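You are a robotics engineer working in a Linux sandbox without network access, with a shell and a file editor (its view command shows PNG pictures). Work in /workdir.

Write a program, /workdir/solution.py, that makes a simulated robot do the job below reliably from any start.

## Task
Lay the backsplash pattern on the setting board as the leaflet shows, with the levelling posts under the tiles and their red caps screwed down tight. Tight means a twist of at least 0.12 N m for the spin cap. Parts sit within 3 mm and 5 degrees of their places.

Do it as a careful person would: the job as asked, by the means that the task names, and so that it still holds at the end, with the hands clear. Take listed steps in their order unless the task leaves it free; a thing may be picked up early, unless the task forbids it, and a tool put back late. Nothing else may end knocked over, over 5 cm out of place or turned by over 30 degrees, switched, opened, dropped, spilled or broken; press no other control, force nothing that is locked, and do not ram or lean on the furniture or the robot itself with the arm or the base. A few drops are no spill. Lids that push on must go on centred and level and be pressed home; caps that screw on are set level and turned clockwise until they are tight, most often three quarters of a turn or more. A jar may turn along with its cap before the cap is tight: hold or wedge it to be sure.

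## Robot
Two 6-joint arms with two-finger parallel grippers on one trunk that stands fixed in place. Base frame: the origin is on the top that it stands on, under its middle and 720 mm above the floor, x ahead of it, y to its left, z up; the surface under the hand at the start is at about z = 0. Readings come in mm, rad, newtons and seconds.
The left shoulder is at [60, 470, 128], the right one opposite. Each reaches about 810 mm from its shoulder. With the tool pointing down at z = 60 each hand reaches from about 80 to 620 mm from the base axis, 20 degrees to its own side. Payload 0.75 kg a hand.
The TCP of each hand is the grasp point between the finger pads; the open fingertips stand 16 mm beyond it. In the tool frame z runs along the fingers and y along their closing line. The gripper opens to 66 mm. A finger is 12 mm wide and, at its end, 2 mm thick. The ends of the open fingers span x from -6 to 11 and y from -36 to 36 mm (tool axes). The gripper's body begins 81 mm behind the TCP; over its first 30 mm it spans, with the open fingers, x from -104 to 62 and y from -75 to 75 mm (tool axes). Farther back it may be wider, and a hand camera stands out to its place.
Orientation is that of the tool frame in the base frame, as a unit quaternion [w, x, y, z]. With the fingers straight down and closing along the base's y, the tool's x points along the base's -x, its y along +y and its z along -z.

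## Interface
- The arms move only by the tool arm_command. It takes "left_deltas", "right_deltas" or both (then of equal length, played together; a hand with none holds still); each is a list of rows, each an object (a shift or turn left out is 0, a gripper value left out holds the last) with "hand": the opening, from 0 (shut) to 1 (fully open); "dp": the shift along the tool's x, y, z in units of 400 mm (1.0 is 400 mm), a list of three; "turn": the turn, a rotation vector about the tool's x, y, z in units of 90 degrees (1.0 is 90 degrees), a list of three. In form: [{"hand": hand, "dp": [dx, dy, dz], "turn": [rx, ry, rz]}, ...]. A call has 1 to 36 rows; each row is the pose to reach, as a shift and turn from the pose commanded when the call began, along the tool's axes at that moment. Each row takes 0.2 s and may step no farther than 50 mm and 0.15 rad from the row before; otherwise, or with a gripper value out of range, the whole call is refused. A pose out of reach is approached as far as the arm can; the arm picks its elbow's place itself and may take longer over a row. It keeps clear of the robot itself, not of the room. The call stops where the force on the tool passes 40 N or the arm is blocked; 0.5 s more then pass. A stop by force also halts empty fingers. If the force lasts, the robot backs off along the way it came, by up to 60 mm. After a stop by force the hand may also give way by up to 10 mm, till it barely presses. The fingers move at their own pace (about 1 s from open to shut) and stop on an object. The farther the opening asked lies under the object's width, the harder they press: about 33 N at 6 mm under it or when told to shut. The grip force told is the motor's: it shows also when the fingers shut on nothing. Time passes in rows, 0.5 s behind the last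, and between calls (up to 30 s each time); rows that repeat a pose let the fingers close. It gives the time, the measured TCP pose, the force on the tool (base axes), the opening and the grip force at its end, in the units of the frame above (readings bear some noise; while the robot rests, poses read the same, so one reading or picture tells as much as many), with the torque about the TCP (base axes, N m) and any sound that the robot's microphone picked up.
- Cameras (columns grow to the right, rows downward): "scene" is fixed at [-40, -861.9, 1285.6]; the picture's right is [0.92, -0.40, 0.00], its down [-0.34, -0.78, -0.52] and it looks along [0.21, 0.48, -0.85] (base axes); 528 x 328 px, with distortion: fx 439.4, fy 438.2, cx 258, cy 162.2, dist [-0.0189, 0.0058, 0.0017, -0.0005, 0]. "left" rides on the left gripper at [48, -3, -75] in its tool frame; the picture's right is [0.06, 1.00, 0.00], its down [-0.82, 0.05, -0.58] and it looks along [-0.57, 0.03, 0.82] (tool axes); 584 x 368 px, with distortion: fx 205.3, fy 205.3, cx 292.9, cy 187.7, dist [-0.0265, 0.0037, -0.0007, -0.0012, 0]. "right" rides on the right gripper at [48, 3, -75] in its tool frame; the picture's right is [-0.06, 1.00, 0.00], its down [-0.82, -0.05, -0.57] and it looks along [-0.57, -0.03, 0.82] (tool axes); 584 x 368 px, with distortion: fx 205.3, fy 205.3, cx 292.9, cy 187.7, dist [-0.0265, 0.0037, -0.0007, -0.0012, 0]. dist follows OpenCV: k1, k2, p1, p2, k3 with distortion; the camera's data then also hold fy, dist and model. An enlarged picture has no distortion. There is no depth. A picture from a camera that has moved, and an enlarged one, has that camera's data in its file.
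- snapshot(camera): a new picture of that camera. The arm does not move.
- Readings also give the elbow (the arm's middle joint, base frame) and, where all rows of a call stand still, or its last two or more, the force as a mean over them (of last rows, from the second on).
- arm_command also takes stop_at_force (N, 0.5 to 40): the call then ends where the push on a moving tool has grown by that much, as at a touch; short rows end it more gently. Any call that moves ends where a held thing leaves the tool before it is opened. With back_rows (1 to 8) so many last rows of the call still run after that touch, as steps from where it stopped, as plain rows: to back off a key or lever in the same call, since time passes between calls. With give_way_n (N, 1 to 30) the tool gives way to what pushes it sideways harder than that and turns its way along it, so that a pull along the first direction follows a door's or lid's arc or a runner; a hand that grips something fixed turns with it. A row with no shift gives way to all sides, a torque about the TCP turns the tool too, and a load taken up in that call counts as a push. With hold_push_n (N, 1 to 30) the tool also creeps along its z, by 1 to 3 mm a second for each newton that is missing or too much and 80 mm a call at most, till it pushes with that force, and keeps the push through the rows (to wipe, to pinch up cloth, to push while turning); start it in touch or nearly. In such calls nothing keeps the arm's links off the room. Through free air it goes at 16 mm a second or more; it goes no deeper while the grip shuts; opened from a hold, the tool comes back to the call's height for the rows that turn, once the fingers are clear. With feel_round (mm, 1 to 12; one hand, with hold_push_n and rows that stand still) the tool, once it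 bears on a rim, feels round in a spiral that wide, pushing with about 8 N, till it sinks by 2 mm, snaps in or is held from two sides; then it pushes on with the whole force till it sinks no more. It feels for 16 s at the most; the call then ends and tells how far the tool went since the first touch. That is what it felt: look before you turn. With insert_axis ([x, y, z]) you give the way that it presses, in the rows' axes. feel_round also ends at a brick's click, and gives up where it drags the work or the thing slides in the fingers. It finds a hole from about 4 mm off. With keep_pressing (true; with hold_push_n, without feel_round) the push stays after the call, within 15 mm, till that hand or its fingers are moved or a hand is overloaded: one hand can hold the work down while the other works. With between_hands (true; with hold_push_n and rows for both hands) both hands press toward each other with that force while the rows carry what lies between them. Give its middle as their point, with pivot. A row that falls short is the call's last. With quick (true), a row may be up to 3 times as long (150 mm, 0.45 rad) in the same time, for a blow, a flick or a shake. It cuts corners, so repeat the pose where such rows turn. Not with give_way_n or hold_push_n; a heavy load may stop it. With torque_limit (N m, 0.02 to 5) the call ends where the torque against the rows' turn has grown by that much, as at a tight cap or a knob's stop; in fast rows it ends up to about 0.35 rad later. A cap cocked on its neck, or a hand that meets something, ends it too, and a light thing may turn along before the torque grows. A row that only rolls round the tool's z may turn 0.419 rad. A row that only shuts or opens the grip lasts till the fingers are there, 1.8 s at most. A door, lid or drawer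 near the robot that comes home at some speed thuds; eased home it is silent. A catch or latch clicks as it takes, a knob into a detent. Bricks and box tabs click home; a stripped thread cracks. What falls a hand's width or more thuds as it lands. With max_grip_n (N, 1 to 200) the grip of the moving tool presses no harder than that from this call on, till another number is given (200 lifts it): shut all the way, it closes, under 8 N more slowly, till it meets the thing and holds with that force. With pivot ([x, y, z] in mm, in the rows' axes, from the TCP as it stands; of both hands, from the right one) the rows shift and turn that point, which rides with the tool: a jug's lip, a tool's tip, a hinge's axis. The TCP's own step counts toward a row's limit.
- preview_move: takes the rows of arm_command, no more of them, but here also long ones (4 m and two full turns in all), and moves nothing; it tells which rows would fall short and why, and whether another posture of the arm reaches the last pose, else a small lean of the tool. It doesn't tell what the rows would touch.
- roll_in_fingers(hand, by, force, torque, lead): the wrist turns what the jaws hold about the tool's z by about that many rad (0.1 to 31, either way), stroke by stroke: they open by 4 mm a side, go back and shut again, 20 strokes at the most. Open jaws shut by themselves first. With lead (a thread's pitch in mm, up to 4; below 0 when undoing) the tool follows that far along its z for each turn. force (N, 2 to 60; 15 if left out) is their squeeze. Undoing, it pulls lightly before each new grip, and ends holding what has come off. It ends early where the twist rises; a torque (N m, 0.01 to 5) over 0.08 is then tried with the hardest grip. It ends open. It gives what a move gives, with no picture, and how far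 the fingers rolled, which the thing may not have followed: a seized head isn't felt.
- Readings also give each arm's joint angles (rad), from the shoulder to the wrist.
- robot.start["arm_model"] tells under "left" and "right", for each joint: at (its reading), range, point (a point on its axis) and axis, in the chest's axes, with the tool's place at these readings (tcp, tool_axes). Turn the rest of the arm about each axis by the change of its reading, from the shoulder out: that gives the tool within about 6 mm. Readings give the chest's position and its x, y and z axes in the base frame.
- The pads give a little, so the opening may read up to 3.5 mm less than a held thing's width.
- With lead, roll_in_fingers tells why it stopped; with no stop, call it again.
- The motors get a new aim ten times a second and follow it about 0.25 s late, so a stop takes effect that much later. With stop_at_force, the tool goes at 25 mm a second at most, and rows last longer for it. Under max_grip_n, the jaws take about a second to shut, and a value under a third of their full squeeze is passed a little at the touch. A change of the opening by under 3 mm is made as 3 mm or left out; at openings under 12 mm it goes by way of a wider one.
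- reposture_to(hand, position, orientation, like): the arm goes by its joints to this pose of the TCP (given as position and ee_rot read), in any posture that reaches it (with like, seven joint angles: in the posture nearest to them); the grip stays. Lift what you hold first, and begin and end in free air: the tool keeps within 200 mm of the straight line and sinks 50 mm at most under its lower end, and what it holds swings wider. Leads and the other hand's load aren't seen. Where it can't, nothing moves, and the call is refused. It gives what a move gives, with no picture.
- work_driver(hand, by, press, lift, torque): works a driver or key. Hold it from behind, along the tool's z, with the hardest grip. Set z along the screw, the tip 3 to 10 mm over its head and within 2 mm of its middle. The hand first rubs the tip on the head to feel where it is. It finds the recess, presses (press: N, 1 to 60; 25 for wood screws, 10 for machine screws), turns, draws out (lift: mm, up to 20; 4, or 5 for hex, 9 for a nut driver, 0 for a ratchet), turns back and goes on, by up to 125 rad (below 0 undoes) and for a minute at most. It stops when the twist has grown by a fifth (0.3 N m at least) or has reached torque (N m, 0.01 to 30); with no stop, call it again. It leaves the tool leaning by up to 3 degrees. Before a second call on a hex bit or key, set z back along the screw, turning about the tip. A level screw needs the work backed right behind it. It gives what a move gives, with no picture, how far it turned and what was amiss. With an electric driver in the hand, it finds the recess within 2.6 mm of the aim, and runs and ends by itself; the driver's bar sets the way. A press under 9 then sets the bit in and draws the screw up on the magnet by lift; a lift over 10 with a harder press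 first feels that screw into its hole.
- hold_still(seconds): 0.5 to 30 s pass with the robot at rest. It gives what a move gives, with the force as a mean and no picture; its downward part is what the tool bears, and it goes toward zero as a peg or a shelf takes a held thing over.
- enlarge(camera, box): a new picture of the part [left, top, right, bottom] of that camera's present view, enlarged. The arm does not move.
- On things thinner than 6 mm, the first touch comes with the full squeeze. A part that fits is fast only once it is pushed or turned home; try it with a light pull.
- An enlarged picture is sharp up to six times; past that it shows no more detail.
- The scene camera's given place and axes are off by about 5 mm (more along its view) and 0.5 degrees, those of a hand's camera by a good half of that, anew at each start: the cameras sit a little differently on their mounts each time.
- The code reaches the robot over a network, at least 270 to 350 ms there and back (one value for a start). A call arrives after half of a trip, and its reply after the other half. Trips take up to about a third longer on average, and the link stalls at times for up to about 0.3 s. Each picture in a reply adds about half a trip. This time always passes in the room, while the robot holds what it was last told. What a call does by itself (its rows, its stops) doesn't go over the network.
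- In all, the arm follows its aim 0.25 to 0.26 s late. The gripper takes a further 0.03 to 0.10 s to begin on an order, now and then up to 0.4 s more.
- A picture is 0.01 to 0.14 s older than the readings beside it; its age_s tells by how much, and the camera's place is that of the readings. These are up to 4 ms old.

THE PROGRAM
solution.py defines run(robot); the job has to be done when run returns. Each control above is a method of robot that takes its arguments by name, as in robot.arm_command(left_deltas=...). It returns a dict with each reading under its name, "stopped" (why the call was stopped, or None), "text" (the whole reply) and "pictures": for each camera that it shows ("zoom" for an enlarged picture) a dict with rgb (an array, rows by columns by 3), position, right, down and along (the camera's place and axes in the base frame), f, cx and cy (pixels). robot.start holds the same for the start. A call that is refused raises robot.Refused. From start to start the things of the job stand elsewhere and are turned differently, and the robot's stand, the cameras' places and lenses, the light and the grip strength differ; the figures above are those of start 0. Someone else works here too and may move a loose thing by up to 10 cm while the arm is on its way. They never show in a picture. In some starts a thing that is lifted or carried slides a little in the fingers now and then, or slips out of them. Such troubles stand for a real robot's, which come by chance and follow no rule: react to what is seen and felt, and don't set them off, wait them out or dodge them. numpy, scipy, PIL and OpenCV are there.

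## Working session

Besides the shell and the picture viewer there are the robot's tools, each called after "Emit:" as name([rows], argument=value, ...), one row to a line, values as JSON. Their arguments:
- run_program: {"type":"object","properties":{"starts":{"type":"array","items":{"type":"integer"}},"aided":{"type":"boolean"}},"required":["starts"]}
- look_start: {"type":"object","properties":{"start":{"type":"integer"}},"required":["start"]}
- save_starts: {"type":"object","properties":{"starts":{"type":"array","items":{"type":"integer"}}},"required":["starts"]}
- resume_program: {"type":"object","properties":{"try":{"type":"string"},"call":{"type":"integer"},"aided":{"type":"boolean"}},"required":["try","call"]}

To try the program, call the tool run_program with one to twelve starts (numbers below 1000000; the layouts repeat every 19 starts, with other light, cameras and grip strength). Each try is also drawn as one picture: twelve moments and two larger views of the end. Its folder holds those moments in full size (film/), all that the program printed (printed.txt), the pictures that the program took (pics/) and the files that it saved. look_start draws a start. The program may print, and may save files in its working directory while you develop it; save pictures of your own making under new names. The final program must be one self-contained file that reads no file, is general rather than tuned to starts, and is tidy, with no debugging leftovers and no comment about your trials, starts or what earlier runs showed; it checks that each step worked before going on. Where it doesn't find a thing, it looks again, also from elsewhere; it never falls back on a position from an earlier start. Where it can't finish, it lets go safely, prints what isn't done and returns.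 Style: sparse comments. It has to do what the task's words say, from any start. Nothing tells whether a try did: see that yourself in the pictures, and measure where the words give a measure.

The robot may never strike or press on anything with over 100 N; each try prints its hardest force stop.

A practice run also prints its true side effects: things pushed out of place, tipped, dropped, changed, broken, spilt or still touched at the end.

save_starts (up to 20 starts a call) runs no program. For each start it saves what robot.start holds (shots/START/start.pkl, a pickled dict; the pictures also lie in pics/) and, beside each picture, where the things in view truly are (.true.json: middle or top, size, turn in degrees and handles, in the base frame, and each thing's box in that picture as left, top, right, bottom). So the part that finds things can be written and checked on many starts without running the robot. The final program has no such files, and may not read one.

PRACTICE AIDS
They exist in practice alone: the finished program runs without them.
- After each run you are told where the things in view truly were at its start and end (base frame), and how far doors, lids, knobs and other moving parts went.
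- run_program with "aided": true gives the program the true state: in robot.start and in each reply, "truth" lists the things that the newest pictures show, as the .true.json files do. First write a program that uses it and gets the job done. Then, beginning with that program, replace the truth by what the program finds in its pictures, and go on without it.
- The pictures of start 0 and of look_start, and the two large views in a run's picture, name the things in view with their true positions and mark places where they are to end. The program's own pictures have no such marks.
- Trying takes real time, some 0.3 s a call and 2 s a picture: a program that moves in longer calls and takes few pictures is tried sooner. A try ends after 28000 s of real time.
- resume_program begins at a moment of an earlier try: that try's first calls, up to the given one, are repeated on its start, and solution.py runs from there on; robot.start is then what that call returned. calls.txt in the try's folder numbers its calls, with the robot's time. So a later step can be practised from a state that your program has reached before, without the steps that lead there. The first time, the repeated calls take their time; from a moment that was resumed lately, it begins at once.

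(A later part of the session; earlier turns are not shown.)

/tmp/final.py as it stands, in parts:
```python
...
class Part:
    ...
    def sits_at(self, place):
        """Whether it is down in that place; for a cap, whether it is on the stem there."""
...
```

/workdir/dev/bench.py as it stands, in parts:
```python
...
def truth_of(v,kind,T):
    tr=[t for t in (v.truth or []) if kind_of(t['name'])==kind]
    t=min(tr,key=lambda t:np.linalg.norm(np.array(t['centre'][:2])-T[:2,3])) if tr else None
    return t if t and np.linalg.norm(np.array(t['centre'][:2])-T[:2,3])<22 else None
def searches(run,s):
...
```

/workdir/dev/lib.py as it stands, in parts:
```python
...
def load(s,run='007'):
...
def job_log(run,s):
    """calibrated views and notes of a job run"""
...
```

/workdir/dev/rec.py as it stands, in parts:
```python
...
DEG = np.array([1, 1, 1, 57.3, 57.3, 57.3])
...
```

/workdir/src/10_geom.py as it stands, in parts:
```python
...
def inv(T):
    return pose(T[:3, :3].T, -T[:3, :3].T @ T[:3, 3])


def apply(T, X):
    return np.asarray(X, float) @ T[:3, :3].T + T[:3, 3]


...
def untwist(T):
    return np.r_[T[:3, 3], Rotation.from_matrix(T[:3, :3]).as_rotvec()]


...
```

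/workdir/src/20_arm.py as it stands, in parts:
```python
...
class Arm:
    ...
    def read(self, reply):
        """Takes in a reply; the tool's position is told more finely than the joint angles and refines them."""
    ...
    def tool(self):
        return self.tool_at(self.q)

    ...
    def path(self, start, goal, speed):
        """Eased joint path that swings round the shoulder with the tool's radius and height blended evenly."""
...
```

Emit:
run_program(starts=[1,3,4,5,6,7,8,9,10,11,21,37], aided=true)

```text
start 1: the program ran to its end; ended at 572 s after 291 calls; force stops 0; side effects: none; picture: runs/017_start1/film.png
truly, at the start (base frame, mm): white long tile middle [156.0, -15.0, 6.0], turned -162.0 degrees; green long tile middle [128.0, -134.0, 6.0], turned 22.0 degrees; orange square tile middle [407.0, 214.0, 6.0], turned 117.0 degrees; blue square tile middle [548.0, -297.0, 6.0], turned 46.0 degrees; white long tile middle [198.0, -285.0, 6.0], turned 4.0 degrees; green long tile middle [137.0, 233.0, 6.0], turned -46.0 degrees; green long tile middle [376.0, 334.0, 6.0], turned -104.0 degrees; orange square tile middle [459.0, 347.0, 6.0], turned 120.0 degrees; white long tile middle [327.0, -239.0, 6.0], turned -105.0 degrees; blue pencil trim middle [427.0, 503.0, 10.0], turned -139.0 degrees; blue pencil trim middle [412.0, -360.0, 10.0], turned 1.0 degrees; levelling post middle [569.0, 315.0, 18.0], turned 116.0 degrees; levelling post middle [518.0, -222.0, 18.0], turned 115.0 degrees; levelling post middle [525.0, 63.0, 18.0], turned -127.0 degrees; spin cap middle [414.0, -250.0, 15.0], turned 123.0 degrees; spin cap middle [399.0, -426.0, 15.0], turned 177.0 degrees
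truly, at the end (base frame, mm): white long tile middle [156.0, -15.0, 6.0], turned -162.0 degrees; green long tile middle [128.0, -134.0, 6.0], turned 22.0 degrees; orange square tile middle [407.0, 214.0, 6.0], turned 117.0 degrees; blue square tile middle [548.0, -297.0, 6.0], turned 46.0 degrees; white long tile middle [198.0, -285.0, 6.0], turned 4.0 degrees; green long tile middle [137.0, 233.0, 6.0], turned -46.0 degrees; green long tile middle [376.0, 334.0, 6.0], turned -104.0 degrees; orange square tile middle [459.0, 347.0, 6.0], turned 120.0 degrees; white long tile middle [327.0, -239.0, 6.0], turned -105.0 degrees; blue pencil trim middle [419.0, 66.0, 32.0], turned 90.0 degrees; blue pencil trim middle [527.0, -70.0, 9.0], turned 83.0 degrees; levelling post middle [569.0, 315.0, 18.0], turned 116.0 degrees; levelling post middle [518.0, -222.0, 18.0], turned 115.0 degrees; levelling post middle [525.0, 63.0, 18.0], turned -127.0 degrees; spin cap middle [414.0, -250.0, 15.0], turned 123.0 degrees; spin cap middle [399.0, -426.0, 15.0], turned 177.0 degrees
real 701

start 3: the program ran to its end; ended at 665 s after 333 calls; force stops 0; side effects: none; picture: runs/017_start3/film.png
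truly, at the start (base frame, mm): white long tile middle [294.0, 159.0, 6.0], turned -165.0 degrees; green long tile middle [175.0, -100.0, 6.0], turned -113.0 degrees; orange square tile middle [430.0, 401.0, 6.0], turned 87.0 degrees; blue square tile middle [411.0, -228.0, 6.0], turned -10.0 degrees; white long tile middle [279.0, -308.0, 6.0], turned 107.0 degrees; green long tile middle [134.0, 28.0, 6.0], turned 62.0 degrees; green long tile middle [222.0, 301.0, 6.0], turned -122.0 degrees; orange square tile middle [328.0, 455.0, 6.0], turned -28.0 degrees; white long tile middle [406.0, -549.0, 6.0], turned -37.0 degrees; blue pencil trim middle [472.0, 141.0, 10.0], turned -156.0 degrees; blue pencil trim middle [594.0, -336.0, 10.0], turned -179.0 degrees; levelling post middle [465.0, 203.0, 18.0], turned -91.0 degrees; levelling post middle [438.0, 258.0, 18.0], turned 36.0 degrees; levelling post middle [285.0, -405.0, 18.0], turned 22.0 degrees; spin cap middle [375.0, -328.0, 15.0], turned -118.0 degrees; spin cap middle [484.0, -382.0, 15.0], turned 6.0 degrees
truly, at the end (base frame, mm): white long tile middle [294.0, 159.0, 6.0], turned -165.0 degrees; green long tile middle [175.0, -100.0, 6.0], turned -113.0 degrees; orange square tile middle [430.0, 401.0, 6.0], turned 87.0 degrees; blue square tile middle [411.0, -228.0, 6.0], turned -10.0 degrees; white long tile middle [279.0, -308.0, 6.0], turned 107.0 degrees; green long tile middle [134.0, 28.0, 6.0], turned 62.0 degrees; green long tile middle [222.0, 301.0, 6.0], turned -122.0 degrees; orange square tile middle [328.0, 455.0, 6.0], turned -28.0 degrees; white long tile middle [406.0, -549.0, 6.0], turned -37.0 degrees; blue pencil trim middle [420.0, 19.0, 34.0], turned 90.0 degrees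; blue pencil trim middle [419.0, -117.0, 32.0], turned -90.0 degrees; levelling post middle [465.0, 203.0, 18.0], turned -91.0 degrees; levelling post middle [438.0, 258.0, 18.0], turned 36.0 degrees; levelling post middle [285.0, -405.0, 18.0], turned 22.0 degrees; spin cap middle [375.0, -328.0, 15.0], turned -118.0 degrees; spin cap middle [484.0, -382.0, 15.0], turned 6.0 degrees
real 786

start 4: the program ran to its end; ended at 578 s after 296 calls; force stops 0; side effects: none; picture: runs/017_start4/film.png
truly, at the start (base frame, mm): white long tile middle [613.0, 211.0, 6.0], turned 114.0 degrees; green long tile middle [525.0, -511.0, 6.0], turned -28.0 degrees; orange square tile middle [202.0, 135.0, 6.0], turned 157.0 degrees; blue square tile middle [403.0, -478.0, 6.0], turned -129.0 degrees; white long tile middle [219.0, -291.0, 6.0], turned 125.0 degrees; green long tile middle [248.0, 286.0, 6.0], turned 131.0 degrees; green long tile middle [494.0, 339.0, 6.0], turned -151.0 degrees; orange square tile middle [351.0, 240.0, 6.0], turned -159.0 degrees; white long tile middle [254.0, -599.0, 6.0], turned -90.0 degrees; blue pencil trim middle [478.0, 154.0, 10.0], turned -178.0 degrees; blue pencil trim middle [473.0, -281.0, 10.0], turned -20.0 degrees; levelling post middle [535.0, 52.0, 18.0], turned -8.0 degrees; levelling post middle [520.0, -365.0, 18.0], turned 60.0 degrees; spin cap middle [322.0, -393.0, 15.0], turned -98.0 degrees; spin cap middle [488.0, -208.0, 15.0], turned 74.0 degrees; spin cap middle [213.0, 23.0, 15.0], turned -157.0 degrees
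truly, at the end (base frame, mm): white long tile middle [613.0, 211.0, 6.0], turned 114.0 degrees; green long tile middle [525.0, -511.0, 6.0], turned -28.0 degrees; orange square tile middle [202.0, 135.0, 6.0], turned 157.0 degrees; blue square tile middle [403.0, -478.0, 6.0], turned -129.0 degrees; white long tile middle [219.0, -291.0, 6.0], turned 125.0 degrees; green long tile middle [248.0, 286.0, 6.0], turned 131.0 degrees; green long tile middle [494.0, 339.0, 6.0], turned -151.0 degrees; orange square tile middle [351.0, 240.0, 6.0], turned -159.0 degrees; white long tile middle [254.0, -599.0, 6.0], turned -90.0 degrees; blue pencil trim middle [420.0, -167.0, 32.0], turned 90.0 degrees; blue pencil trim middle [420.0, -36.0, 34.0], turned 91.0 degrees; levelling post middle [519.0, -117.0, 18.0], turned 95.0 degrees; levelling post middle [535.0, 52.0, 18.0], turned -8.0 degrees; levelling post middle [520.0, -365.0, 18.0], turned 60.0 degrees; spin cap middle [322.0, -393.0, 15.0], turned -98.0 degrees; spin cap middle [488.0, -208.0, 15.0], turned 74.0 degrees
real 713

start 5: the program ran to its end; ended at 531 s after 249 calls; force stops 0; side effects: none; picture: runs/017_start5/film.png
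truly, at the start (base frame, mm): white long tile middle [286.0, 236.0, 6.0], turned -130.0 degrees; green long tile middle [149.0, -252.0, 6.0], turned -136.0 degrees; orange square tile middle [351.0, 93.0, 6.0], turned -139.0 degrees; blue square tile middle [523.0, -108.0, 6.0], turned -109.0 degrees; white long tile middle [315.0, -311.0, 6.0], turned -171.0 degrees; green long tile middle [273.0, 393.0, 6.0], turned 44.0 degrees; green long tile middle [167.0, 87.0, 6.0], turned 2.0 degrees; orange square tile middle [499.0, 195.0, 6.0], turned 93.0 degrees; white long tile middle [237.0, -449.0, 6.0], turned -11.0 degrees; blue pencil trim middle [607.0, 257.0, 10.0], turned -29.0 degrees; blue pencil trim middle [372.0, -588.0, 10.0], turned 92.0 degrees; levelling post middle [503.0, 92.0, 18.0], turned -52.0 degrees; levelling post middle [444.0, 100.0, 18.0], turned 38.0 degrees; levelling post middle [581.0, -361.0, 18.0], turned 35.0 degrees; spin cap middle [410.0, -318.0, 15.0], turned 46.0 degrees; spin cap middle [511.0, -223.0, 15.0], turned 102.0 degrees
truly, at the end (base frame, mm): white long tile middle [286.0, 236.0, 6.0], turned -130.0 degrees; green long tile middle [149.0, -252.0, 6.0], turned -136.0 degrees; orange square tile middle [351.0, 93.0, 6.0], turned -139.0 degrees; blue square tile middle [523.0, -108.0, 6.0], turned -109.0 degrees; white long tile middle [315.0, -311.0, 6.0], turned -171.0 degrees; green long tile middle [273.0, 393.0, 6.0], turned 44.0 degrees; green long tile middle [167.0, 87.0, 6.0], turned 2.0 degrees; orange square tile middle [499.0, 195.0, 6.0], turned 93.0 degrees; white long tile middle [237.0, -449.0, 6.0], turned -11.0 degrees; blue pencil trim middle [421.0, -166.0, 34.0], turned -90.0 degrees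; blue pencil trim middle [420.0, -33.0, 32.0], turned -90.0 degrees; levelling post middle [503.0, 92.0, 18.0], turned -52.0 degrees; levelling post middle [444.0, 100.0, 18.0], turned 38.0 degrees; levelling post middle [581.0, -361.0, 18.0], turned 35.0 degrees; spin cap middle [410.0, -318.0, 15.0], turned 46.0 degrees; spin cap middle [511.0, -223.0, 15.0], turned 102.0 degrees
real 614

start 6: the program ran to its end; ended at 585 s after 300 calls; force stops 0; side effects: none; picture: runs/017_start6/film.png
truly, at the start (base frame, mm): white long tile middle [246.0, 215.0, 6.0], turned 153.0 degrees; green long tile middle [500.0, -417.0, 6.0], turned 93.0 degrees; orange square tile middle [501.0, 219.0, 6.0], turned -132.0 degrees; blue square tile middle [314.0, -246.0, 6.0], turned 169.0 degrees; white long tile middle [191.0, -284.0, 6.0], turned 29.0 degrees; green long tile middle [349.0, 335.0, 6.0], turned -10.0 degrees; green long tile middle [407.0, 443.0, 6.0], turned 6.0 degrees; orange square tile middle [520.0, 91.0, 6.0], turned 51.0 degrees; white long tile middle [336.0, -519.0, 6.0], turned 169.0 degrees; blue pencil trim middle [562.0, 343.0, 10.0], turned -137.0 degrees; blue pencil trim middle [506.0, -148.0, 10.0], turned 103.0 degrees; levelling post middle [487.0, -17.0, 18.0], turned -21.0 degrees; levelling post middle [411.0, -215.0, 18.0], turned -77.0 degrees; levelling post middle [399.0, -302.0, 18.0], turned 109.0 degrees; spin cap middle [134.0, -75.0, 15.0], turned 110.0 degrees; spin cap middle [300.0, -344.0, 15.0], turned 79.0 degrees
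truly, at the end (base frame, mm): white long tile middle [246.0, 215.0, 6.0], turned 153.0 degrees; green long tile middle [500.0, -417.0, 6.0], turned 93.0 degrees; orange square tile middle [501.0, 219.0, 6.0], turned -132.0 degrees; blue square tile middle [314.0, -246.0, 6.0], turned 169.0 degrees; white long tile middle [191.0, -284.0, 6.0], turned 29.0 degrees; green long tile middle [349.0, 335.0, 6.0], turned -10.0 degrees; green long tile middle [407.0, 443.0, 6.0], turned 6.0 degrees; orange square tile middle [520.0, 91.0, 6.0], turned 51.0 degrees; white long tile middle [336.0, -519.0, 6.0], turned 169.0 degrees; blue pencil trim middle [420.0, 66.0, 32.0], turned 90.0 degrees; blue pencil trim middle [419.0, -66.0, 32.0], turned 90.0 degrees; levelling post middle [487.0, -17.0, 18.0], turned -21.0 degrees; levelling post middle [411.0, -215.0, 18.0], turned -77.0 degrees; spin cap middle [134.0, -75.0, 15.0], turned 110.0 degrees; spin cap middle [300.0, -344.0, 15.0], turned 79.0 degrees; spin cap middle [373.0, 247.0, 15.0], turned -84.0 degrees
real 696

start 7: the program ran to its end; ended at 563 s after 292 calls; force stops 0; side effects: none; picture: runs/017_start7/film.png
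truly, at the start (base frame, mm): white long tile middle [428.0, 9.0, 6.0], turned -84.0 degrees; green long tile middle [251.0, -259.0, 6.0], turned -6.0 degrees; orange square tile middle [332.0, 249.0, 6.0], turned 61.0 degrees; blue square tile middle [99.0, -197.0, 6.0], turned -62.0 degrees; white long tile middle [247.0, -359.0, 6.0], turned 13.0 degrees; green long tile middle [193.0, 242.0, 6.0], turned -27.0 degrees; green long tile middle [216.0, 396.0, 6.0], turned -41.0 degrees; orange square tile middle [445.0, 242.0, 6.0], turned 105.0 degrees; white long tile middle [265.0, -525.0, 6.0], turned -95.0 degrees; blue pencil trim middle [380.0, 147.0, 10.0], turned 12.0 degrees; blue pencil trim middle [362.0, -358.0, 10.0], turned -74.0 degrees; levelling post middle [419.0, -226.0, 18.0], turned -135.0 degrees; levelling post middle [487.0, 71.0, 18.0], turned -173.0 degrees; levelling post middle [477.0, -196.0, 18.0], turned -58.0 degrees; spin cap middle [532.0, -301.0, 15.0], turned 88.0 degrees; spin cap middle [472.0, -352.0, 15.0], turned -86.0 degrees
truly, at the end (base frame, mm): white long tile middle [428.0, 9.0, 6.0], turned -84.0 degrees; green long tile middle [251.0, -259.0, 6.0], turned -6.0 degrees; orange square tile middle [332.0, 249.0, 6.0], turned 61.0 degrees; blue square tile middle [99.0, -197.0, 6.0], turned -62.0 degrees; white long tile middle [247.0, -359.0, 6.0], turned 13.0 degrees; green long tile middle [193.0, 242.0, 6.0], turned -27.0 degrees; green long tile middle [216.0, 396.0, 6.0], turned -41.0 degrees; orange square tile middle [445.0, 242.0, 6.0], turned 105.0 degrees; white long tile middle [265.0, -525.0, 6.0], turned -95.0 degrees; blue pencil trim middle [370.0, 16.0, 32.0], turned -90.0 degrees; blue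 pencil trim middle [370.0, -116.0, 32.0], turned -90.0 degrees; levelling post middle [419.0, -226.0, 18.0], turned -135.0 degrees; levelling post middle [487.0, 71.0, 18.0], turned -173.0 degrees; levelling post middle [477.0, -196.0, 18.0], turned -58.0 degrees; spin cap middle [532.0, -301.0, 15.0], turned 88.0 degrees; spin cap middle [472.0, -352.0, 15.0], turned -86.0 degrees
real 694

start 8: the program ran to its end; ended at 623 s after 301 calls; force stops 0; side effects: none; picture: runs/017_start8/film.png
truly, at the start (base frame, mm): white long tile middle [352.0, 313.0, 6.0], turned -93.0 degrees; green long tile middle [437.0, -211.0, 6.0], turned -86.0 degrees; orange square tile middle [208.0, 207.0, 6.0], turned -163.0 degrees; blue square tile middle [522.0, -416.0, 6.0], turned 132.0 degrees; white long tile middle [535.0, -251.0, 6.0], turned 12.0 degrees; green long tile middle [457.0, 190.0, 6.0], turned 18.0 degrees; green long tile middle [379.0, 492.0, 6.0], turned 162.0 degrees; orange square tile middle [490.0, 100.0, 6.0], turned -160.0 degrees; white long tile middle [210.0, -267.0, 6.0], turned -28.0 degrees; blue pencil trim middle [547.0, 336.0, 10.0], turned 92.0 degrees; blue pencil trim middle [228.0, -175.0, 10.0], turned 177.0 degrees; levelling post middle [156.0, 20.0, 18.0], turned 178.0 degrees; levelling post middle [370.0, -227.0, 18.0], turned -30.0 degrees; levelling post middle [205.0, 78.0, 18.0], turned 95.0 degrees; spin cap middle [207.0, -370.0, 15.0], turned 6.0 degrees; spin cap middle [380.0, -380.0, 15.0], turned -112.0 degrees
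truly, at the end (base frame, mm): white long tile middle [352.0, 313.0, 6.0], turned -93.0 degrees; green long tile middle [437.0, -211.0, 6.0], turned -86.0 degrees; orange square tile middle [208.0, 207.0, 6.0], turned -163.0 degrees; blue square tile middle [522.0, -416.0, 6.0], turned 132.0 degrees; white long tile middle [535.0, -251.0, 6.0], turned 12.0 degrees; green long tile middle [457.0, 190.0, 6.0], turned 18.0 degrees; green long tile middle [379.0, 492.0, 6.0], turned 162.0 degrees; orange square tile middle [490.0, 100.0, 6.0], turned -160.0 degrees; white long tile middle [210.0, -267.0, 6.0], turned -28.0 degrees; blue pencil trim middle [419.0, 67.0, 32.0], turned -90.0 degrees; blue pencil trim middle [419.0, -66.0, 32.0], turned -90.0 degrees; levelling post middle [156.0, 20.0, 18.0], turned 178.0 degrees; levelling post middle [370.0, -227.0, 18.0], turned -30.0 degrees; levelling post middle [205.0, 78.0, 18.0], turned 95.0 degrees; spin cap middle [207.0, -370.0, 15.0], turned 6.0 degrees; spin cap middle [380.0, -380.0, 15.0], turned -112.0 degrees
real 797

start 9: the program ran to its end; ended at 592 s after 305 calls; force stops 0; side effects: none; picture: runs/017_start9/film.png
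truly, at the start (base frame, mm): white long tile middle [221.0, 603.0, 6.0], turned -17.0 degrees; green long tile middle [209.0, -301.0, 6.0], turned -161.0 degrees; orange square tile middle [521.0, 473.0, 6.0], turned -177.0 degrees; blue square tile middle [141.0, -34.0, 6.0], turned -119.0 degrees; white long tile middle [278.0, -187.0, 6.0], turned -23.0 degrees; green long tile middle [326.0, 302.0, 6.0], turned 25.0 degrees; green long tile middle [323.0, 426.0, 6.0], turned -22.0 degrees; orange square tile middle [453.0, 353.0, 6.0], turned 67.0 degrees; white long tile middle [562.0, -355.0, 6.0], turned 76.0 degrees; blue pencil trim middle [379.0, 537.0, 10.0], turned -10.0 degrees; blue pencil trim middle [418.0, -379.0, 10.0], turned -139.0 degrees; levelling post middle [483.0, -115.0, 18.0], turned 80.0 degrees; levelling post middle [374.0, -128.0, 18.0], turned -89.0 degrees; levelling post middle [536.0, 64.0, 18.0], turned 4.0 degrees; spin cap middle [524.0, -19.0, 15.0], turned 166.0 degrees; spin cap middle [496.0, -246.0, 15.0], turned 80.0 degrees
truly, at the end (base frame, mm): white long tile middle [221.0, 603.0, 6.0], turned -17.0 degrees; green long tile middle [209.0, -301.0, 6.0], turned -161.0 degrees; orange square tile middle [521.0, 473.0, 6.0], turned -177.0 degrees; blue square tile middle [141.0, -34.0, 6.0], turned -119.0 degrees; white long tile middle [278.0, -187.0, 6.0], turned -23.0 degrees; green long tile middle [326.0, 302.0, 6.0], turned 25.0 degrees; green long tile middle [323.0, 426.0, 6.0], turned -22.0 degrees; orange square tile middle [453.0, 353.0, 6.0], turned 67.0 degrees; white long tile middle [562.0, -355.0, 6.0], turned 76.0 degrees; blue pencil trim middle [420.0, 166.0, 32.0], turned -90.0 degrees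; blue pencil trim middle [420.0, 33.0, 32.0], turned -90.0 degrees; levelling post middle [483.0, -115.0, 18.0], turned 80.0 degrees; levelling post middle [536.0, 64.0, 18.0], turned 4.0 degrees; spin cap middle [524.0, -19.0, 15.0], turned 166.0 degrees; spin cap middle [479.0, 147.0, 15.0], turned -14.0 degrees
real 721

start 10: the program ran to its end; ended at 587 s after 286 calls; force stops 0; side effects: none; picture: runs/017_start10/film.png
truly, at the start (base frame, mm): white long tile middle [178.0, 309.0, 6.0], turned -69.0 degrees; green long tile middle [356.0, -93.0, 6.0], turned -170.0 degrees; orange square tile middle [502.0, 168.0, 6.0], turned -173.0 degrees; blue square tile middle [211.0, -254.0, 6.0], turned -45.0 degrees; white long tile middle [453.0, -392.0, 6.0], turned -175.0 degrees; green long tile middle [303.0, 372.0, 6.0], turned -175.0 degrees; green long tile middle [232.0, 490.0, 6.0], turned 106.0 degrees; orange square tile middle [476.0, 455.0, 6.0], turned -160.0 degrees; white long tile middle [329.0, -247.0, 6.0], turned 178.0 degrees; blue pencil trim middle [440.0, 287.0, 10.0], turned -48.0 degrees; blue pencil trim middle [183.0, -127.0, 10.0], turned -11.0 degrees; levelling post middle [517.0, -67.0, 18.0], turned 36.0 degrees; levelling post middle [355.0, -178.0, 18.0], turned -126.0 degrees; levelling post middle [539.0, -155.0, 18.0], turned 58.0 degrees; spin cap middle [549.0, -238.0, 15.0], turned 46.0 degrees; spin cap middle [361.0, -364.0, 15.0], turned 84.0 degrees
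truly, at the end (base frame, mm): white long tile middle [178.0, 309.0, 6.0], turned -69.0 degrees; green long tile middle [356.0, -93.0, 6.0], turned -170.0 degrees; orange square tile middle [502.0, 168.0, 6.0], turned -173.0 degrees; blue square tile middle [211.0, -254.0, 6.0], turned -45.0 degrees; white long tile middle [453.0, -392.0, 6.0], turned -175.0 degrees; green long tile middle [303.0, 372.0, 6.0], turned -175.0 degrees; green long tile middle [232.0, 490.0, 6.0], turned 106.0 degrees; orange square tile middle [476.0, 455.0, 6.0], turned -160.0 degrees; white long tile middle [329.0, -247.0, 6.0], turned 178.0 degrees; blue pencil trim middle [419.0, 167.0, 32.0], turned -90.0 degrees; blue pencil trim middle [419.0, 34.0, 32.0], turned 90.0 degrees; levelling post middle [517.0, -67.0, 18.0], turned 36.0 degrees; levelling post middle [355.0, -178.0, 18.0], turned -126.0 degrees; levelling post middle [539.0, -155.0, 18.0], turned 58.0 degrees; spin cap middle [549.0, -238.0, 15.0], turned 46.0 degrees; spin cap middle [361.0, -364.0, 15.0], turned 84.0 degrees
real 733

start 11: the program ran to its end; ended at 590 s after 297 calls; force stops 0; side effects: none; picture: runs/017_start11/film.png
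truly, at the start (base frame, mm): white long tile middle [293.0, 205.0, 6.0], turned 33.0 degrees; green long tile middle [156.0, -221.0, 6.0], turned 165.0 degrees; orange square tile middle [494.0, -29.0, 6.0], turned -167.0 degrees; blue square tile middle [299.0, -394.0, 6.0], turned 90.0 degrees; white long tile middle [523.0, -410.0, 6.0], turned 55.0 degrees; green long tile middle [529.0, 418.0, 6.0], turned 74.0 degrees; green long tile middle [323.0, 529.0, 6.0], turned -92.0 degrees; orange square tile middle [373.0, 348.0, 6.0], turned -3.0 degrees; white long tile middle [200.0, -411.0, 6.0], turned -59.0 degrees; blue pencil trim middle [438.0, 249.0, 10.0], turned -29.0 degrees; blue pencil trim middle [271.0, -252.0, 10.0], turned -69.0 degrees; levelling post middle [526.0, -154.0, 18.0], turned 145.0 degrees; levelling post middle [486.0, 84.0, 18.0], turned 138.0 degrees; levelling post middle [505.0, 171.0, 18.0], turned 51.0 degrees; spin cap middle [413.0, -326.0, 15.0], turned 18.0 degrees; spin cap middle [526.0, -258.0, 15.0], turned -2.0 degrees
truly, at the end (base frame, mm): white long tile middle [293.0, 205.0, 6.0], turned 33.0 degrees; green long tile middle [156.0, -221.0, 6.0], turned 165.0 degrees; orange square tile middle [494.0, -29.0, 6.0], turned -167.0 degrees; blue square tile middle [299.0, -394.0, 6.0], turned 90.0 degrees; white long tile middle [523.0, -410.0, 6.0], turned 55.0 degrees; green long tile middle [529.0, 418.0, 6.0], turned 74.0 degrees; green long tile middle [323.0, 529.0, 6.0], turned -92.0 degrees; orange square tile middle [373.0, 348.0, 6.0], turned -3.0 degrees; white long tile middle [200.0, -411.0, 6.0], turned -59.0 degrees; blue pencil trim middle [419.0, 66.0, 32.0], turned -90.0 degrees; blue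 pencil trim middle [420.0, -66.0, 32.0], turned -90.0 degrees; levelling post middle [526.0, -154.0, 18.0], turned 145.0 degrees; levelling post middle [486.0, 84.0, 18.0], turned 138.0 degrees; levelling post middle [505.0, 171.0, 18.0], turned 51.0 degrees; spin cap middle [413.0, -326.0, 15.0], turned 18.0 degrees; spin cap middle [526.0, -258.0, 15.0], turned -2.0 degrees
real 722

start 21: the program ran to its end; ended at 603 s after 303 calls; force stops 0; side effects: none; picture: runs/017_start21/film.png
truly, at the start (base frame, mm): white long tile middle [103.0, 330.0, 6.0], turned 18.0 degrees; green long tile middle [187.0, -350.0, 6.0], turned 159.0 degrees; orange square tile middle [246.0, 139.0, 6.0], turned -101.0 degrees; blue square tile middle [188.0, -175.0, 6.0], turned 20.0 degrees; white long tile middle [523.0, -425.0, 6.0], turned -113.0 degrees; green long tile middle [166.0, 1.0, 6.0], turned -143.0 degrees; green long tile middle [272.0, 375.0, 6.0], turned -107.0 degrees; orange square tile middle [430.0, 326.0, 6.0], turned -80.0 degrees; white long tile middle [282.0, -497.0, 6.0], turned 14.0 degrees; blue pencil trim middle [506.0, 153.0, 10.0], turned -88.0 degrees; blue pencil trim middle [316.0, -379.0, 10.0], turned -74.0 degrees; levelling post middle [440.0, 244.0, 18.0], turned 113.0 degrees; levelling post middle [486.0, -90.0, 18.0], turned 43.0 degrees; levelling post middle [562.0, 228.0, 18.0], turned -103.0 degrees; spin cap middle [270.0, -605.0, 15.0], turned -137.0 degrees; spin cap middle [119.0, -208.0, 15.0], turned -90.0 degrees
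truly, at the end (base frame, mm): white long tile middle [103.0, 330.0, 6.0], turned 18.0 degrees; green long tile middle [187.0, -350.0, 6.0], turned 159.0 degrees; orange square tile middle [246.0, 139.0, 6.0], turned -101.0 degrees; blue square tile middle [188.0, -175.0, 6.0], turned 20.0 degrees; white long tile middle [523.0, -425.0, 6.0], turned -113.0 degrees; green long tile middle [166.0, 1.0, 6.0], turned -143.0 degrees; green long tile middle [272.0, 375.0, 6.0], turned -107.0 degrees; orange square tile middle [430.0, 326.0, 6.0], turned -80.0 degrees; white long tile middle [282.0, -497.0, 6.0], turned 14.0 degrees; blue pencil trim middle [419.0, -166.0, 32.0], turned 90.0 degrees; blue pencil trim middle [420.0, -33.0, 32.0], turned -90.0 degrees; levelling post middle [440.0, 244.0, 18.0], turned 113.0 degrees; levelling post middle [486.0, -90.0, 18.0], turned 43.0 degrees; levelling post middle [562.0, 228.0, 18.0], turned -103.0 degrees; spin cap middle [270.0, -605.0, 15.0], turned -137.0 degrees; spin cap middle [119.0, -208.0, 15.0], turned -90.0 degrees
real 742

start 37: the program ran to its end; ended at 651 s after 341 calls; force stops 0; side effects: none; picture: runs/017_start37/film.png
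truly, at the start (base frame, mm): white long tile middle [210.0, 190.0, 6.0], turned -175.0 degrees; green long tile middle [158.0, -163.0, 6.0], turned 133.0 degrees; orange square tile middle [508.0, 401.0, 6.0], turned 39.0 degrees; blue square tile middle [639.0, -274.0, 6.0], turned -115.0 degrees; white long tile middle [144.0, -301.0, 6.0], turned 8.0 degrees; green long tile middle [230.0, 281.0, 6.0], turned 26.0 degrees; green long tile middle [229.0, 434.0, 6.0], turned -56.0 degrees; orange square tile middle [374.0, 303.0, 6.0], turned 153.0 degrees; white long tile middle [385.0, -509.0, 6.0], turned 66.0 degrees; blue pencil trim middle [590.0, 302.0, 10.0], turned -156.0 degrees; blue pencil trim middle [267.0, -347.0, 10.0], turned -117.0 degrees; levelling post middle [329.0, -183.0, 18.0], turned 151.0 degrees; levelling post middle [186.0, 20.0, 18.0], turned 120.0 degrees; spin cap middle [436.0, -236.0, 15.0], turned 90.0 degrees; spin cap middle [363.0, -367.0, 15.0], turned -139.0 degrees; spin cap middle [421.0, 180.0, 15.0], turned -99.0 degrees
truly, at the end (base frame, mm): white long tile middle [210.0, 190.0, 6.0], turned -175.0 degrees; green long tile middle [158.0, -163.0, 6.0], turned 133.0 degrees; orange square tile middle [508.0, 401.0, 6.0], turned 39.0 degrees; blue square tile middle [639.0, -274.0, 6.0], turned -115.0 degrees; white long tile middle [144.0, -301.0, 6.0], turned 8.0 degrees; green long tile middle [230.0, 281.0, 6.0], turned 26.0 degrees; green long tile middle [229.0, 434.0, 6.0], turned -56.0 degrees; orange square tile middle [374.0, 303.0, 6.0], turned 153.0 degrees; white long tile middle [385.0, -509.0, 6.0], turned 66.0 degrees; blue pencil trim middle [419.0, 67.0, 32.0], turned 90.0 degrees; blue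 pencil trim middle [420.0, -66.0, 32.0], turned -90.0 degrees; levelling post middle [329.0, -183.0, 18.0], turned 151.0 degrees; levelling post middle [186.0, 20.0, 18.0], turned 120.0 degrees; levelling post middle [471.0, 8.0, 18.0], turned 112.0 degrees; spin cap middle [436.0, -236.0, 15.0], turned 90.0 degrees; spin cap middle [363.0, -367.0, 15.0], turned -139.0 degrees
real 825
```

```bash
cd /workdir && cat > dev/b_roll.py <<'E'
"""near searches of trims against the truth (cached)"""
exec(open('/workdir/dev/bench.py').read())
cache='/tmp/rollcases.pkl'
if not os.path.exists(cache):
    cases=[]
    for d in sorted(glob.glob('/workdir/runs/01[467]_start*')):
        run,s=os.path.basename(d).split('_start')
        for i,j,part,vs,guess,radius,span,place,T,share,t in searches(run,int(s)):
            if part.kind=='trim' and radius<20:
                for a in j.arms: a.robot=None; a.reply=None
                cases.append((f'{run}/{s}',i,j,part,vs,guess,radius,span,place,T,share,t))
    pickle.dump(cases,open(cache,'wb'))
cases=pickle.load(open(cache,'rb'))
if __name__=='__main__':
  for name,i,j,part,vs,guess,radius,span,place,T,share,t in cases:
    if t is None: print(name,i,'no truth',share); continue
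    part.pose=T; off=untwist(inv(guess)@T)*DEG; bad=t['tilt']>1 or t['centre'][2]>32.6
    if name.startswith('017') and (bad or share<0.72 or not part.sits_at(place)): print(name,i,'%.2f'%share,off,'sits',part.sits_at(place) and share>.55,'truth',t['centre'][2],t['tilt'])
E
time python3 dev/b_roll.py; grep -v -E "^  (pick miss|gripped)" runs/017_start1/out.txt | tail -22 | cut -c1-200
```

```text
017/1 104 0.80 [ 0.22  3.2   3.25  4.66 -0.3  -1.28] sits False truth 34.0 17
017/1 183 0.71 [ 0.07  0.7   1.44 -0.12 -0.12  0.14] sits False truth 34.0 15
017/1 331 no truth 0.5648148148148148
017/10 166 0.78 [-0.07  0.65  2.68 -3.87 -0.06 -1.19] sits False truth 34.0 17
017/10 229 0.82 [-0.    3.61  3.17  5.34  1.12 -0.95] sits False truth 34.0 15
017/10 271 0.85 [-3.19  0.44  3.25  3.75  1.13  0.11] sits False truth 34.0 2
017/10 300 0.65 [-1.38 -1.32  2.68  2.63  1.35  2.89] sits False truth 35.0 10
017/11 107 0.62 [ 0.44  2.12  1.   -0.51 -0.16 -1.29] sits False truth 34.0 17
017/11 172 0.66 [-0.41 -5.58  3.43 -5.47  1.02  0.2 ] sits False truth 34.0 17
017/11 241 0.75 [ 0.32 -1.06  1.77  0.26 -0.36 -0.04] sits False truth 34.0 15
017/11 308 0.67 [-0.34  1.45  2.62 -0.52 -0.24  0.54] sits False truth 34.0 16
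017/21 108 0.67 [ 0.58 -2.49  1.39  0.63 -0.57  0.06] sits False truth 34.0 17
017/21 181 0.80 [ 0.75 -4.89  2.61 -4.91 -0.01  0.14] sits False truth 34.0 19
017/21 315 0.59 [-0.05  1.14  3.13 -0.32 -0.21 -1.27] sits False truth 34.0 17
017/3 113 0.71 [ 0.38 -3.54  2.56 -3.07  1.39  2.33] sits False truth 34.0 13
017/3 187 0.78 [-0.37  2.11  1.28 -0.4  -0.04 -0.24] sits False truth 34.0 16
017/3 224 0.82 [-3.04 -0.31  2.2   0.34  1.74  0.21] sits False truth 34.0 2
017/3 263 0.53 [ 0.04  1.1   0.64 -0.31 -1.44  0.21] sits False truth 34.0 15
017/3 345 0.62 [-0.36  1.23  3.05  0.36  0.05 -0.59] sits False truth 34.0 15
017/37 201 0.54 [-1.11 -1.43  0.22  0.14 -0.91  0.4 ] sits False truth 36.0 14
017/37 273 0.75 [ 0.26 -2.41  1.61  0.59 -0.77  0.29] sits False truth 34.0 17
017/37 312 0.85 [-2.86 -0.44  3.43  3.82  1.64  1.98] sits False truth 35.0 8
017/4 110 0.76 [ 0.43 -1.33  1.71  0.62 -0.17 -0.45] sits False truth 34.0 15
017/4 147 0.87 [-4.21 -0.18  2.51  4.29  2.04  0.6 ] sits False truth 34.0 2
017/4 178 0.81 [-3.06 -0.72  4.14  4.13  2.24  1.29] sits False truth 36.0 13
017/4 211 0.87 [-2.26 -0.67  2.22  0.21  2.19  0.62] sits False truth 34.0 2
017/4 309 0.61 [ 0.24  1.4   1.08 -0.25 -1.35  0.27] sits False truth 34.0 15
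017/5 244 0.65 [ 0.4  -2.89  4.04 -3.28 -1.57  1.83] sits False truth 34.0 15
017/5 281 0.63 [ 0.87 -1.04  3.6  -3.57 -1.69 -0.14] sits False truth 34.0 14
017/6 109 0.57 [-0.28 -0.78  1.07  0.24 -0.38  0.32] sits True truth 34.0 15
017/6 180 0.77 [-0.15  2.15  2.71  5.37 -0.42 -1.26] sits False truth 34.0 16
017/6 245 0.66 [ 0.36 -0.77  1.51  0.18 -0.72  0.91] sits False truth 34.0 16
017/6 314 0.62 [ 0.21 -0.3   1.43 -0.06 -1.17  0.81] sits False truth 34.0 15
017/7 107 0.67 [-0.64 -1.7   2.51  3.12  0.34  0.36] sits False truth 34.0 16
017/7 244 0.59 [-0.22  1.55  0.83 -0.44 -1.59  0.11] sits False truth 34.0 15
017/7 308 0.67 [ 0.25  1.33  2.06 -0.37 -0.48 -0.18] sits False truth 34.0 15
017/8 109 0.62 [-0.82 -2.59  2.09 -0.24  0.49  2.05] sits False truth 34.0 14
017/8 144 0.78 [-2.   -1.33 -0.26 -0.11 -0.29  0.77] sits True truth 34.0 2
017/8 173 0.82 [-0.86  2.95  2.89  4.49 -0.64 -0.39] sits False truth 34.0 16
017/8 312 0.82 [ 0.31 -0.57  2.16  3.28 -0.34  0.05] sits False truth 34.0 15
017/9 171 0.83 [ 0.04  3.31  3.08  5.01 -0.72 -0.13] sits False truth 34.0 16
017/9 236 0.70 [-0.39 -0.6   0.97  0.25 -0.4   0.18] sits True truth 34.0 14
017/9 313 0.91 [-0.53  2.31  2.72  3.89  0.61  1.33] sits False truth 34.0 17
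CYCLE 4 1 -9 0.0
419 trim [ 395 -358] right [-6.  0. 20.] lean 0.00 0 play 14 7.0 8 cost 0.0 to [412 -73] True
  inspect share 0.61 [ 0.35 -0.64 -0.02  0.    0.   -0.18]
  SLIP [ 395.86 -358.72   49.23] [ -2.99   1.08 -40.95] ['stopped in row 6 (right hand): the held thing left the tool; the commanded pose is now the measured one']
  search 55 3 share 0.59 [-3.11 30.96 -0.98  0.1   0.74 -4.23] z -1.0
CYCLE 4 2 -9 -2.6
455 trim [ 388 -327] right [-6.  0. 20.] lean 0.00 0 play 14 7.0 8 cost 0.0 to [412 -73] True
  inspect share 0.58 [ 0.25  2.32 -0.02 -0.    0.   -0.15]
stock [ 388.56 -327.61] 16 [('po', 568, 304, 0.57), ('po', 507, -232, 0.51), ('po', 519, 52, 0.48), ('tr', 388, -326, 0.8), ('gr', 375, 326, 0.89), ('gr', 134, 229, 0.63), ('gr', 120, -137, 0.54), ('w
CYCLE 4 3 -14 0.0
489 trim [ 388 -326] right [-11.   0.  20.] lean 0.00 0 play 14 7.0 8 cost 0.0 to [412 -73] True
  inspect share 0.60 [-0.03  1.53 -0.01 -0.    0.   -0.06]
  in hand share 0.58 [ 0.21 -0.08  0.07  0.02  0.44  0.04] 19.1
  in hand share 0.64 [-0.06 -0.11 -0.33  0.02  1.03 -0.06] 19.1
  in hand share 0.59 [-0.2   0.03  0.   -0.   -0.06  0.  ] 19.1
  tile miss [ 0.3  -1.33 -1.34]
  tile down [-1.2  -2.45 -1.78 -0.46  0.04  0.07]
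  in hand share 0.57 [ 0.11  0.05 -0.05 -0.01  0.38  0.09] 19.1
  tile miss [ 0.01 -0.21  0.32]
  tile down [-0.82 -1.62 -1.61 -0.56  0.21  0.02]
  search 9 2 share 0.56 [-1.68  0.82 -0.01 -0.07  0.11  0.07] z 22.0
  sits True
real	0m25.514s
user	0m20.588s
sys	0m4.153s
```

```bash
cd /workdir && for s in 4 3 8; do echo "== $s"; grep -v -E "^  (pick miss|tile miss)|^calib|^stock|CHECK" runs/017_start$s/out.txt | sed -E 's/ +/ /g; s/play.*//' | cut -c1-110 | tr '\n' '|' | sed 's/CYCLE/\nCYCLE/g' | sed -E 's/in hand share/ih/g; s/inspect share/in/g; s/search 9 2 share/se/g' | grep -E "CYCLE . [13]" ; done
```

```text
== 4
CYCLE 3 1 -14 0.0|215 trim [414 -33] right [-13. 0. 21.] lean 0.12 0 | in 0.89 [-0.39 0.23 -0.06 -0. 0.01 0.03]| gripped 18.6| ih 0.83 [ 2.81 0.23 -0.99 -0.04 0.64 -0.25] 18.4| ih 0.80 [ 0.1 0.12 -0.14 -0.02 -0.14 -0.22] 18.4| ih 0.87 [-0.02 0.04 0.05 -0.01 0.05 -0.09] 18.4| tile down [-0.13 1.17 -0.81 -0.1 0.01 -0.04]| se 0.87 [-4.21 -0.18 2.51 4.29 2.04 0.6 ] z 24.5| sits False|
CYCLE 3 3 -14 0.0|312 trim [413 -36] right [-13. 0. 21.] lean 0.12 0 | in 0.87 [ 0.56 -0.24 0.09 0. -0.01 0.11]| gripped 18.4| ih 0.90 [ 2.4 0.19 -1.3 -0.04 0.67 -0.41] 18.1| ih 0.81 [ 0.06 0.07 -0.2 -0.01 0. -0.16] 18.1| ih 0.88 [ 0.05 0.11 0.03 -0.02 -0.11 -0.14] 18.1| tile down [-0.52 -0.61 -2.25 -0.46 0.36 -0.02]| se 0.87 [-2.26 -0.67 2.22 0.21 2.19 0.62] z 24.2| sits False|
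CYCLE 4 1 -14 0.0|410 trim [133 23] right [-11. 0. 20.] lean 0.00 0 | in 1.00 [-0.65 -0.52 0.04 0. 0. 0.14]| gripped 17.3| ih 0.96 [ 0.16 -0.1 -0.09 0.02 0.01 -0.2 ] 17.3| ih 0.93 [-0.06 -0.06 -0.13 0.01 -0.34 -0.18] 17.3| ih 0.86 [ 0.14 0.14 0.3 -0.02 -0.05 0.01] 17.3| tile down [-0.18 -1.18 -0.18 -0.11 0.22 -0.35]| se 0.99 [ 0.6 0.15 0.4 0.05 -0.04 0.02] z 22.4| sits True|
CYCLE 4 3 -14 0.0|521 trim [ 411 -165] right [-11. 0. 20.] lean 0.00 0 | in 0.76 [ 0.03 0.17 0.04 -0. -0. -0.08]| gripped 18.9| ih 0.86 [ 0.8 -0.43 -0.26 0.09 0.82 -0.01] 18.1| ih 0.89 [ 0.09 -0.2 -0.24 0.04 -0.05 -0.04] 18.1| ih 0.81 [ 0.01 -0.12 0.15 0.03 -0.52 -0.03] 18.1| tile down [-1.83 -0.3 -0.51 -0.21 0.23 -0.05]| se 0.99 [-0.17 -0.18 0.53 -0.28 -0.01 -0.16] z 22.5| sits True|
== 3
CYCLE 3 1 -9 0.0|222 trim [418 10] left [-8. 0. 21.] lean 0.12 0 | in 0.65 [-0.69 -0.05 0.07 -0. -0.01 -0.25]| gripped 17.9| ih 0.63 [ 1.07 -0.11 -0.12 0.03 0.18 -0.07] 17.5| ih 0.83 [-0.01 -0.09 0.26 0.01 0.08 -0. ] 17.5| ih 0.81 [-0.02 -0.11 0. 0.02 0.02 -0.02] 17.5| tile down [-0.42 0.78 -1.66 0.63 0.24 0.08]| se 0.81 [-0.33 -0.03 0.1 0.14 -0.28 -0.13] z 22.1| sits True|
CYCLE 3 3 -14 0.0|337 trim [423 11] left [-13. 0. 21.] lean 0.12 0 | in 0.84 [-0.18 0.09 0.04 0. -0. -0.05]| gripped 17.1| ih 0.66 [ 1.86 -0.11 2.57 0.02 0.64 0.12] 17.1| ih 0.74 [-1.49 -0. 0.01 -0.01 -0.52 0.01] 17.1| ih 0.76 [ 2.85 0. -1.85 -0.01 -0.35 0.08] 17.1| tile down [-0.11 0.29 -0.6 0.27 0.17 -0.02]| se 0.82 [-3.04 -0.31 2.2 0.34 1.74 0.21] z 24.2| sits False|
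CYCLE 4 1 -14 0.0|480 trim [ 416 -121] right [-11. 0. 22.] lean 0.00 0 | in 0.83 [-0.41 0.28 0.09 -0. -0.01 -0.6 ]| gripped 17.1| ih 0.85 [ 0.22 -0.1 -0.6 0.02 0.74 -0.15] 17.1| ih 0.81 [ 0.06 0.25 0.23 -0.05 -0.22 0.09] 17.1| ih 0.73 [-0.24 0.04 0.17 -0.01 -0.27 -0.04] 17.1| tile down [-0.76 -0.86 -2.39 -0.28 0.07 0.1 ]| se 0.84 [ 0.39 0.48 0.49 -0.05 -0.54 -0.08] z 22.5| sits True|
CYCLE 4 3 -14 0.0|599 trim [ 419 -121] right [-11. 0. 20.] lean 0.00 0 | in 0.73 [-0.18 -0.41 -0.04 0. 0. 0.02]| gripped 17.9| ih 0.79 [ 0.23 -0.37 -4.63 0.07 0.6 0.06] 17.5| ih 0.77 [-0.04 -0.13 0.18 0.03 0.11 -0.05] 17.5| ih 0.75 [-0.41 0.03 -0.17 -0.01 0.26 -0.05] 17.5| tile down [-0.15 -0.51 3.79 -0.21 0.15 -0.04]| se 0.81 [-0.59 0.68 0.44 0.18 -0.52 -0.11] z 22.4| sits True|
== 8
CYCLE 3 1 -9 0.0|217 trim [420 58] left [-6. 0. 20.] lean 0.00 0 | in 0.71 [ 0.52 -0.39 0.01 0. 0. -0.37]| gripped 18.3| ih 0.67 [-0.17 0.31 -0.07 -0.05 0.31 0.12] 17.7| ih 0.83 [ 3.01 0.41 -3.2 -0.08 -0.56 0.06] 17.7| ih 0.78 [ 0.06 -0. 0.1 -0. -0.26 -0.03] 17.7| tile down [ 0.23 0.66 0.79 0.26 0.07 -0.15]| se 0.78 [-2. -1.33 -0.26 -0.11 -0.29 0.77] z 21.7| sits True|
CYCLE 3 3 -20 0.0|321 trim [426 58] left [-17. 0. 20.] lean 0.00 0 | in 0.76 [ 0.42 0.04 -0.04 -0. 0. -0.03]| gripped 18.0| ih 0.83 [ 0.09 -0.11 -0.4 0.02 0.85 0.21] 17.7| ih 0.68 [-0.02 -0.06 -0.24 0.01 0.11 0.05] 17.7| ih 0.85 [-0.18 0.09 -0.35 -0.02 -0.08 0.05] 17.7| tile down [ 0.56 -0.01 0.27 0.47 0.2 -0.01]| se 0.81 [-0.71 -0.97 -0.23 -0.44 -0.14 0.07] z 21.8| sits True|
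CYCLE 4 1 -9 0.0|424 trim [ 139 -180] right [-6. 0. 20.] lean 0.00 0 | in 0.99 [ 0.09 -1.31 0.08 0. 0. 0.09]| gripped 17.1| ih 0.98 [ 0.23 0.09 -0.11 -0.02 -0.31 -0.09] 17.1| ih 0.85 [ 0.12 -0.02 0.03 0. -0.25 -0.11] 17.1| ih 0.83 [-0.18 0.09 0.17 -0.02 -0.09 -0.09] 17.1| tile down [-1.29 -1.02 -2.57 -0.45 0.55 0.01]| ih 0.80 [ 0.11 0.06 0.1 -0.01 0.27 0.01] 17.1| tile down [-0.2 -0.42 0.35 -0.24 0.11 -0.09]| se 0.97 [ 0.5 -0.28 0.28 -0.18 -0.27 0.07] z 22.3| sits True|
CYCLE 4 3 -14 0.0|562 trim [421 -74] right [-11. 0. 20.] lean 0.00 0 | in 0.92 [-0.44 0.19 -0.08 0. 0.01 0.05]| gripped 18.0| ih 0.76 [ 0.01 0.12 -0.43 -0.02 1.02 0.03] 17.7| ih 0.77 [ 0.02 -0.05 -7.04 0.01 0.18 0.04] 17.7| ih 0.63 [ 0.05 -0.03 0.13 0.01 -0.16 -0.03] 17.7| tile down [ 0.59 -0.47 5.05 0.05 0.11 -0.23]| se 0.92 [ 0.54 0.65 0.32 0.31 -0.35 0.04] z 22.3| sits True|
```

```bash
cd /workdir && cat > /tmp/a.py <<'E'
exec(open('/workdir/dev/bench.py').read())
import collections
st=collections.defaultdict(list)
for s in (1,3,4,5,6,7,8,9,10,11,21,37):
    log,arms,B,notes,views=job_log('017',s)
    for i,k,r,v in notes:
        if k=='cycle': cyc=r; first=None
        if k=='inspect': ast=r[1][2,3]>2.5; ti=truth_of(v,'trim',r[1]); roll=ti and ti['tilt']
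        if k=='hand':
            if first is None: first=r[3]
            t=truth_of(v,'trim',r[1])
            if t is None: continue
            W=r[1]; c=apply(W,[0,0,10]); e=W[:3,:3].T@(c-t['centre']); e0=W[:3,:3].T@(apply(v.tool@first,[0,0,10])-t['centre'])
            eye=apply(inv(v.tool@first),v.eye)[0]
            st[(cyc[2],bool(roll and roll>1))].append((e[0],e[2],e0[0],e0[2],r[2],t['tilt'],eye))
for k in sorted(st):
    v=np.array(st[k]); print(k,len(v),'mean',v.mean(0),'sd',v.std(0),'bad',(abs(v[:,1])>2.5).sum())
E
python3 /tmp/a.py
```

```text
(-20, False) 36 mean [  1.57  -1.     0.59   0.12   0.83   0.78 -67.21] sd [4.24 1.22 4.39 0.49 0.11 1.16 5.54] bad 6
(-20, True) 19 mean [  4.14  -0.21   3.18   0.38   0.8    4.11 -66.55] sd [5.45 0.93 5.31 1.57 0.09 3.39 6.07] bad 0
(-14, False) 70 mean [ -0.33  -0.59  -0.57   0.16   0.83   0.53 -59.52] sd [3.62 1.17 3.66 0.57 0.09 0.94 3.22] bad 4
(-14, True) 76 mean [  0.75  -0.8    0.09   0.57   0.8   11.72 -62.1 ] sd [ 4.37  1.56  4.17  1.07  0.09 18.88  6.45] bad 9
(-9, False) 40 mean [  1.89  -0.89   0.77  -0.05   0.83   0.65 -60.34] sd [5.03 1.1  4.82 0.67 0.09 0.69 7.15] bad 4
(-9, True) 27 mean [  2.5   -0.92   1.94   0.01   0.83   5.41 -56.94] sd [4.91 1.28 4.39 0.84 0.09 2.73 5.85] bad 4
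```

```bash
cd /workdir && cat dev/hand_truth.py | cut -c1-250; grep -h "in hand" runs/01[346]_start*/out.txt | python3 -c "
import sys,re,numpy as np
v=np.array([[float(x) for x in re.findall(r'-?\d+\.?\d*',l)] for l in sys.stdin])
np.set_printoptions(precision=1,suppress=True,linewidth=200)
for w,name in ((3,'post'),(47,'tile'),(25,'cap')):
    u=v[abs(v[:,-1]-w)<2.5]; b=u[(abs(u[:,1])>1.8)|(abs(u[:,3])>2.5)|(abs(u[:,5])>2.5)]
    print(name,len(u),' '.join('(%.1f,%.1f,%.0f)'%(x[1],x[3],x[5]) for x in b))
"
```

```text
"""in-hand estimates against the truth, from the logs as they were made"""
exec(open('/workdir/dev/bench.py').read())
import collections
st=collections.defaultdict(list)
for run,ss in ((sys.argv[1],sys.argv[2:]),):
  for s in ss:
    log,arms,B,notes,views=job_log(run,int(s)); prev=None
    for i,k,r,v in notes:
        if k=='inspect': t=truth_of(v,r[0],r[1]); off=None if t is None else np.array(t['centre'])-apply(r[1],[0,0,KINDS[r[0]].size[2]/2]); off_z=0
        if k!='hand': continue
        kind,best,share,held=r; sh=KINDS[kind]; t=truth_of(v,kind,best)
        if t is None: continue
        before=v.tool@held; mid=[0,0,sh.size[2]/2]
        ez=apply(best,mid)[2]-t['centre'][2]; bz=apply(before,mid)[2]-t['centre'][2]
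        et=np.degrees(tilt_of(best))-t['tilt']; bt=np.degrees(tilt_of(before))-t['tilt']
        st[sh.name].append((ez,et))
        d=untwist(inv(before)@best)*DEG
        if abs(ez)>1.8 or abs(et)>2.2 or abs(bz-ez)>2 or abs(d[0])>2.5: print(s,i,kind,'%.2f'%share,'change',d[[0,2,4]],'z err before %.1f after %.1f'%(bz,ez),'tilt err before %.1f after %.1f true %d'%(bt,et,t['tilt']))
for k,v in st.items(): v=np.array(v); print(k,len(v),'z %.2f+-%.2f'%(v[:,0].mean(),v[:,0].std()),'tilt %.2f+-%.2f'%(v[:,1].mean(),v[:,1].std()))
post 320 (0.9,1.8,-6) (0.2,-4.8,-0) (-2.3,2.7,-0) (-0.1,-5.0,-0) (-2.1,0.4,-0) (0.8,1.9,-6) (0.8,0.6,-3) (1.0,-4.5,0) (2.1,0.9,0)
tile 902 (-0.9,-2.0,3) (-0.5,-1.7,4) (-0.6,-2.3,3) (0.5,-6.4,-1) (1.8,-1.9,-0) (-0.7,-2.0,3) (-1.6,-7.0,-0) (0.0,-4.1,0) (-1.1,-3.4,3) (2.1,1.3,-15) (-1.2,-5.0,18) (-2.8,1.0,2) (0.1,-3.3,-0) (-0.8,-4.5,6) (1.0,-5.3,-0) (-0.5,-1.8,3) (-0.4,-1.9,3) (0.1,-5.6,1) (2.6,1.8,-15) (-2.2,-1.1,2) (-1.9,-0.8,14) (0.2,-2.8,-0)
cap 252 (-0.2,-4.2,1) (0.5,-5.3,1)
```

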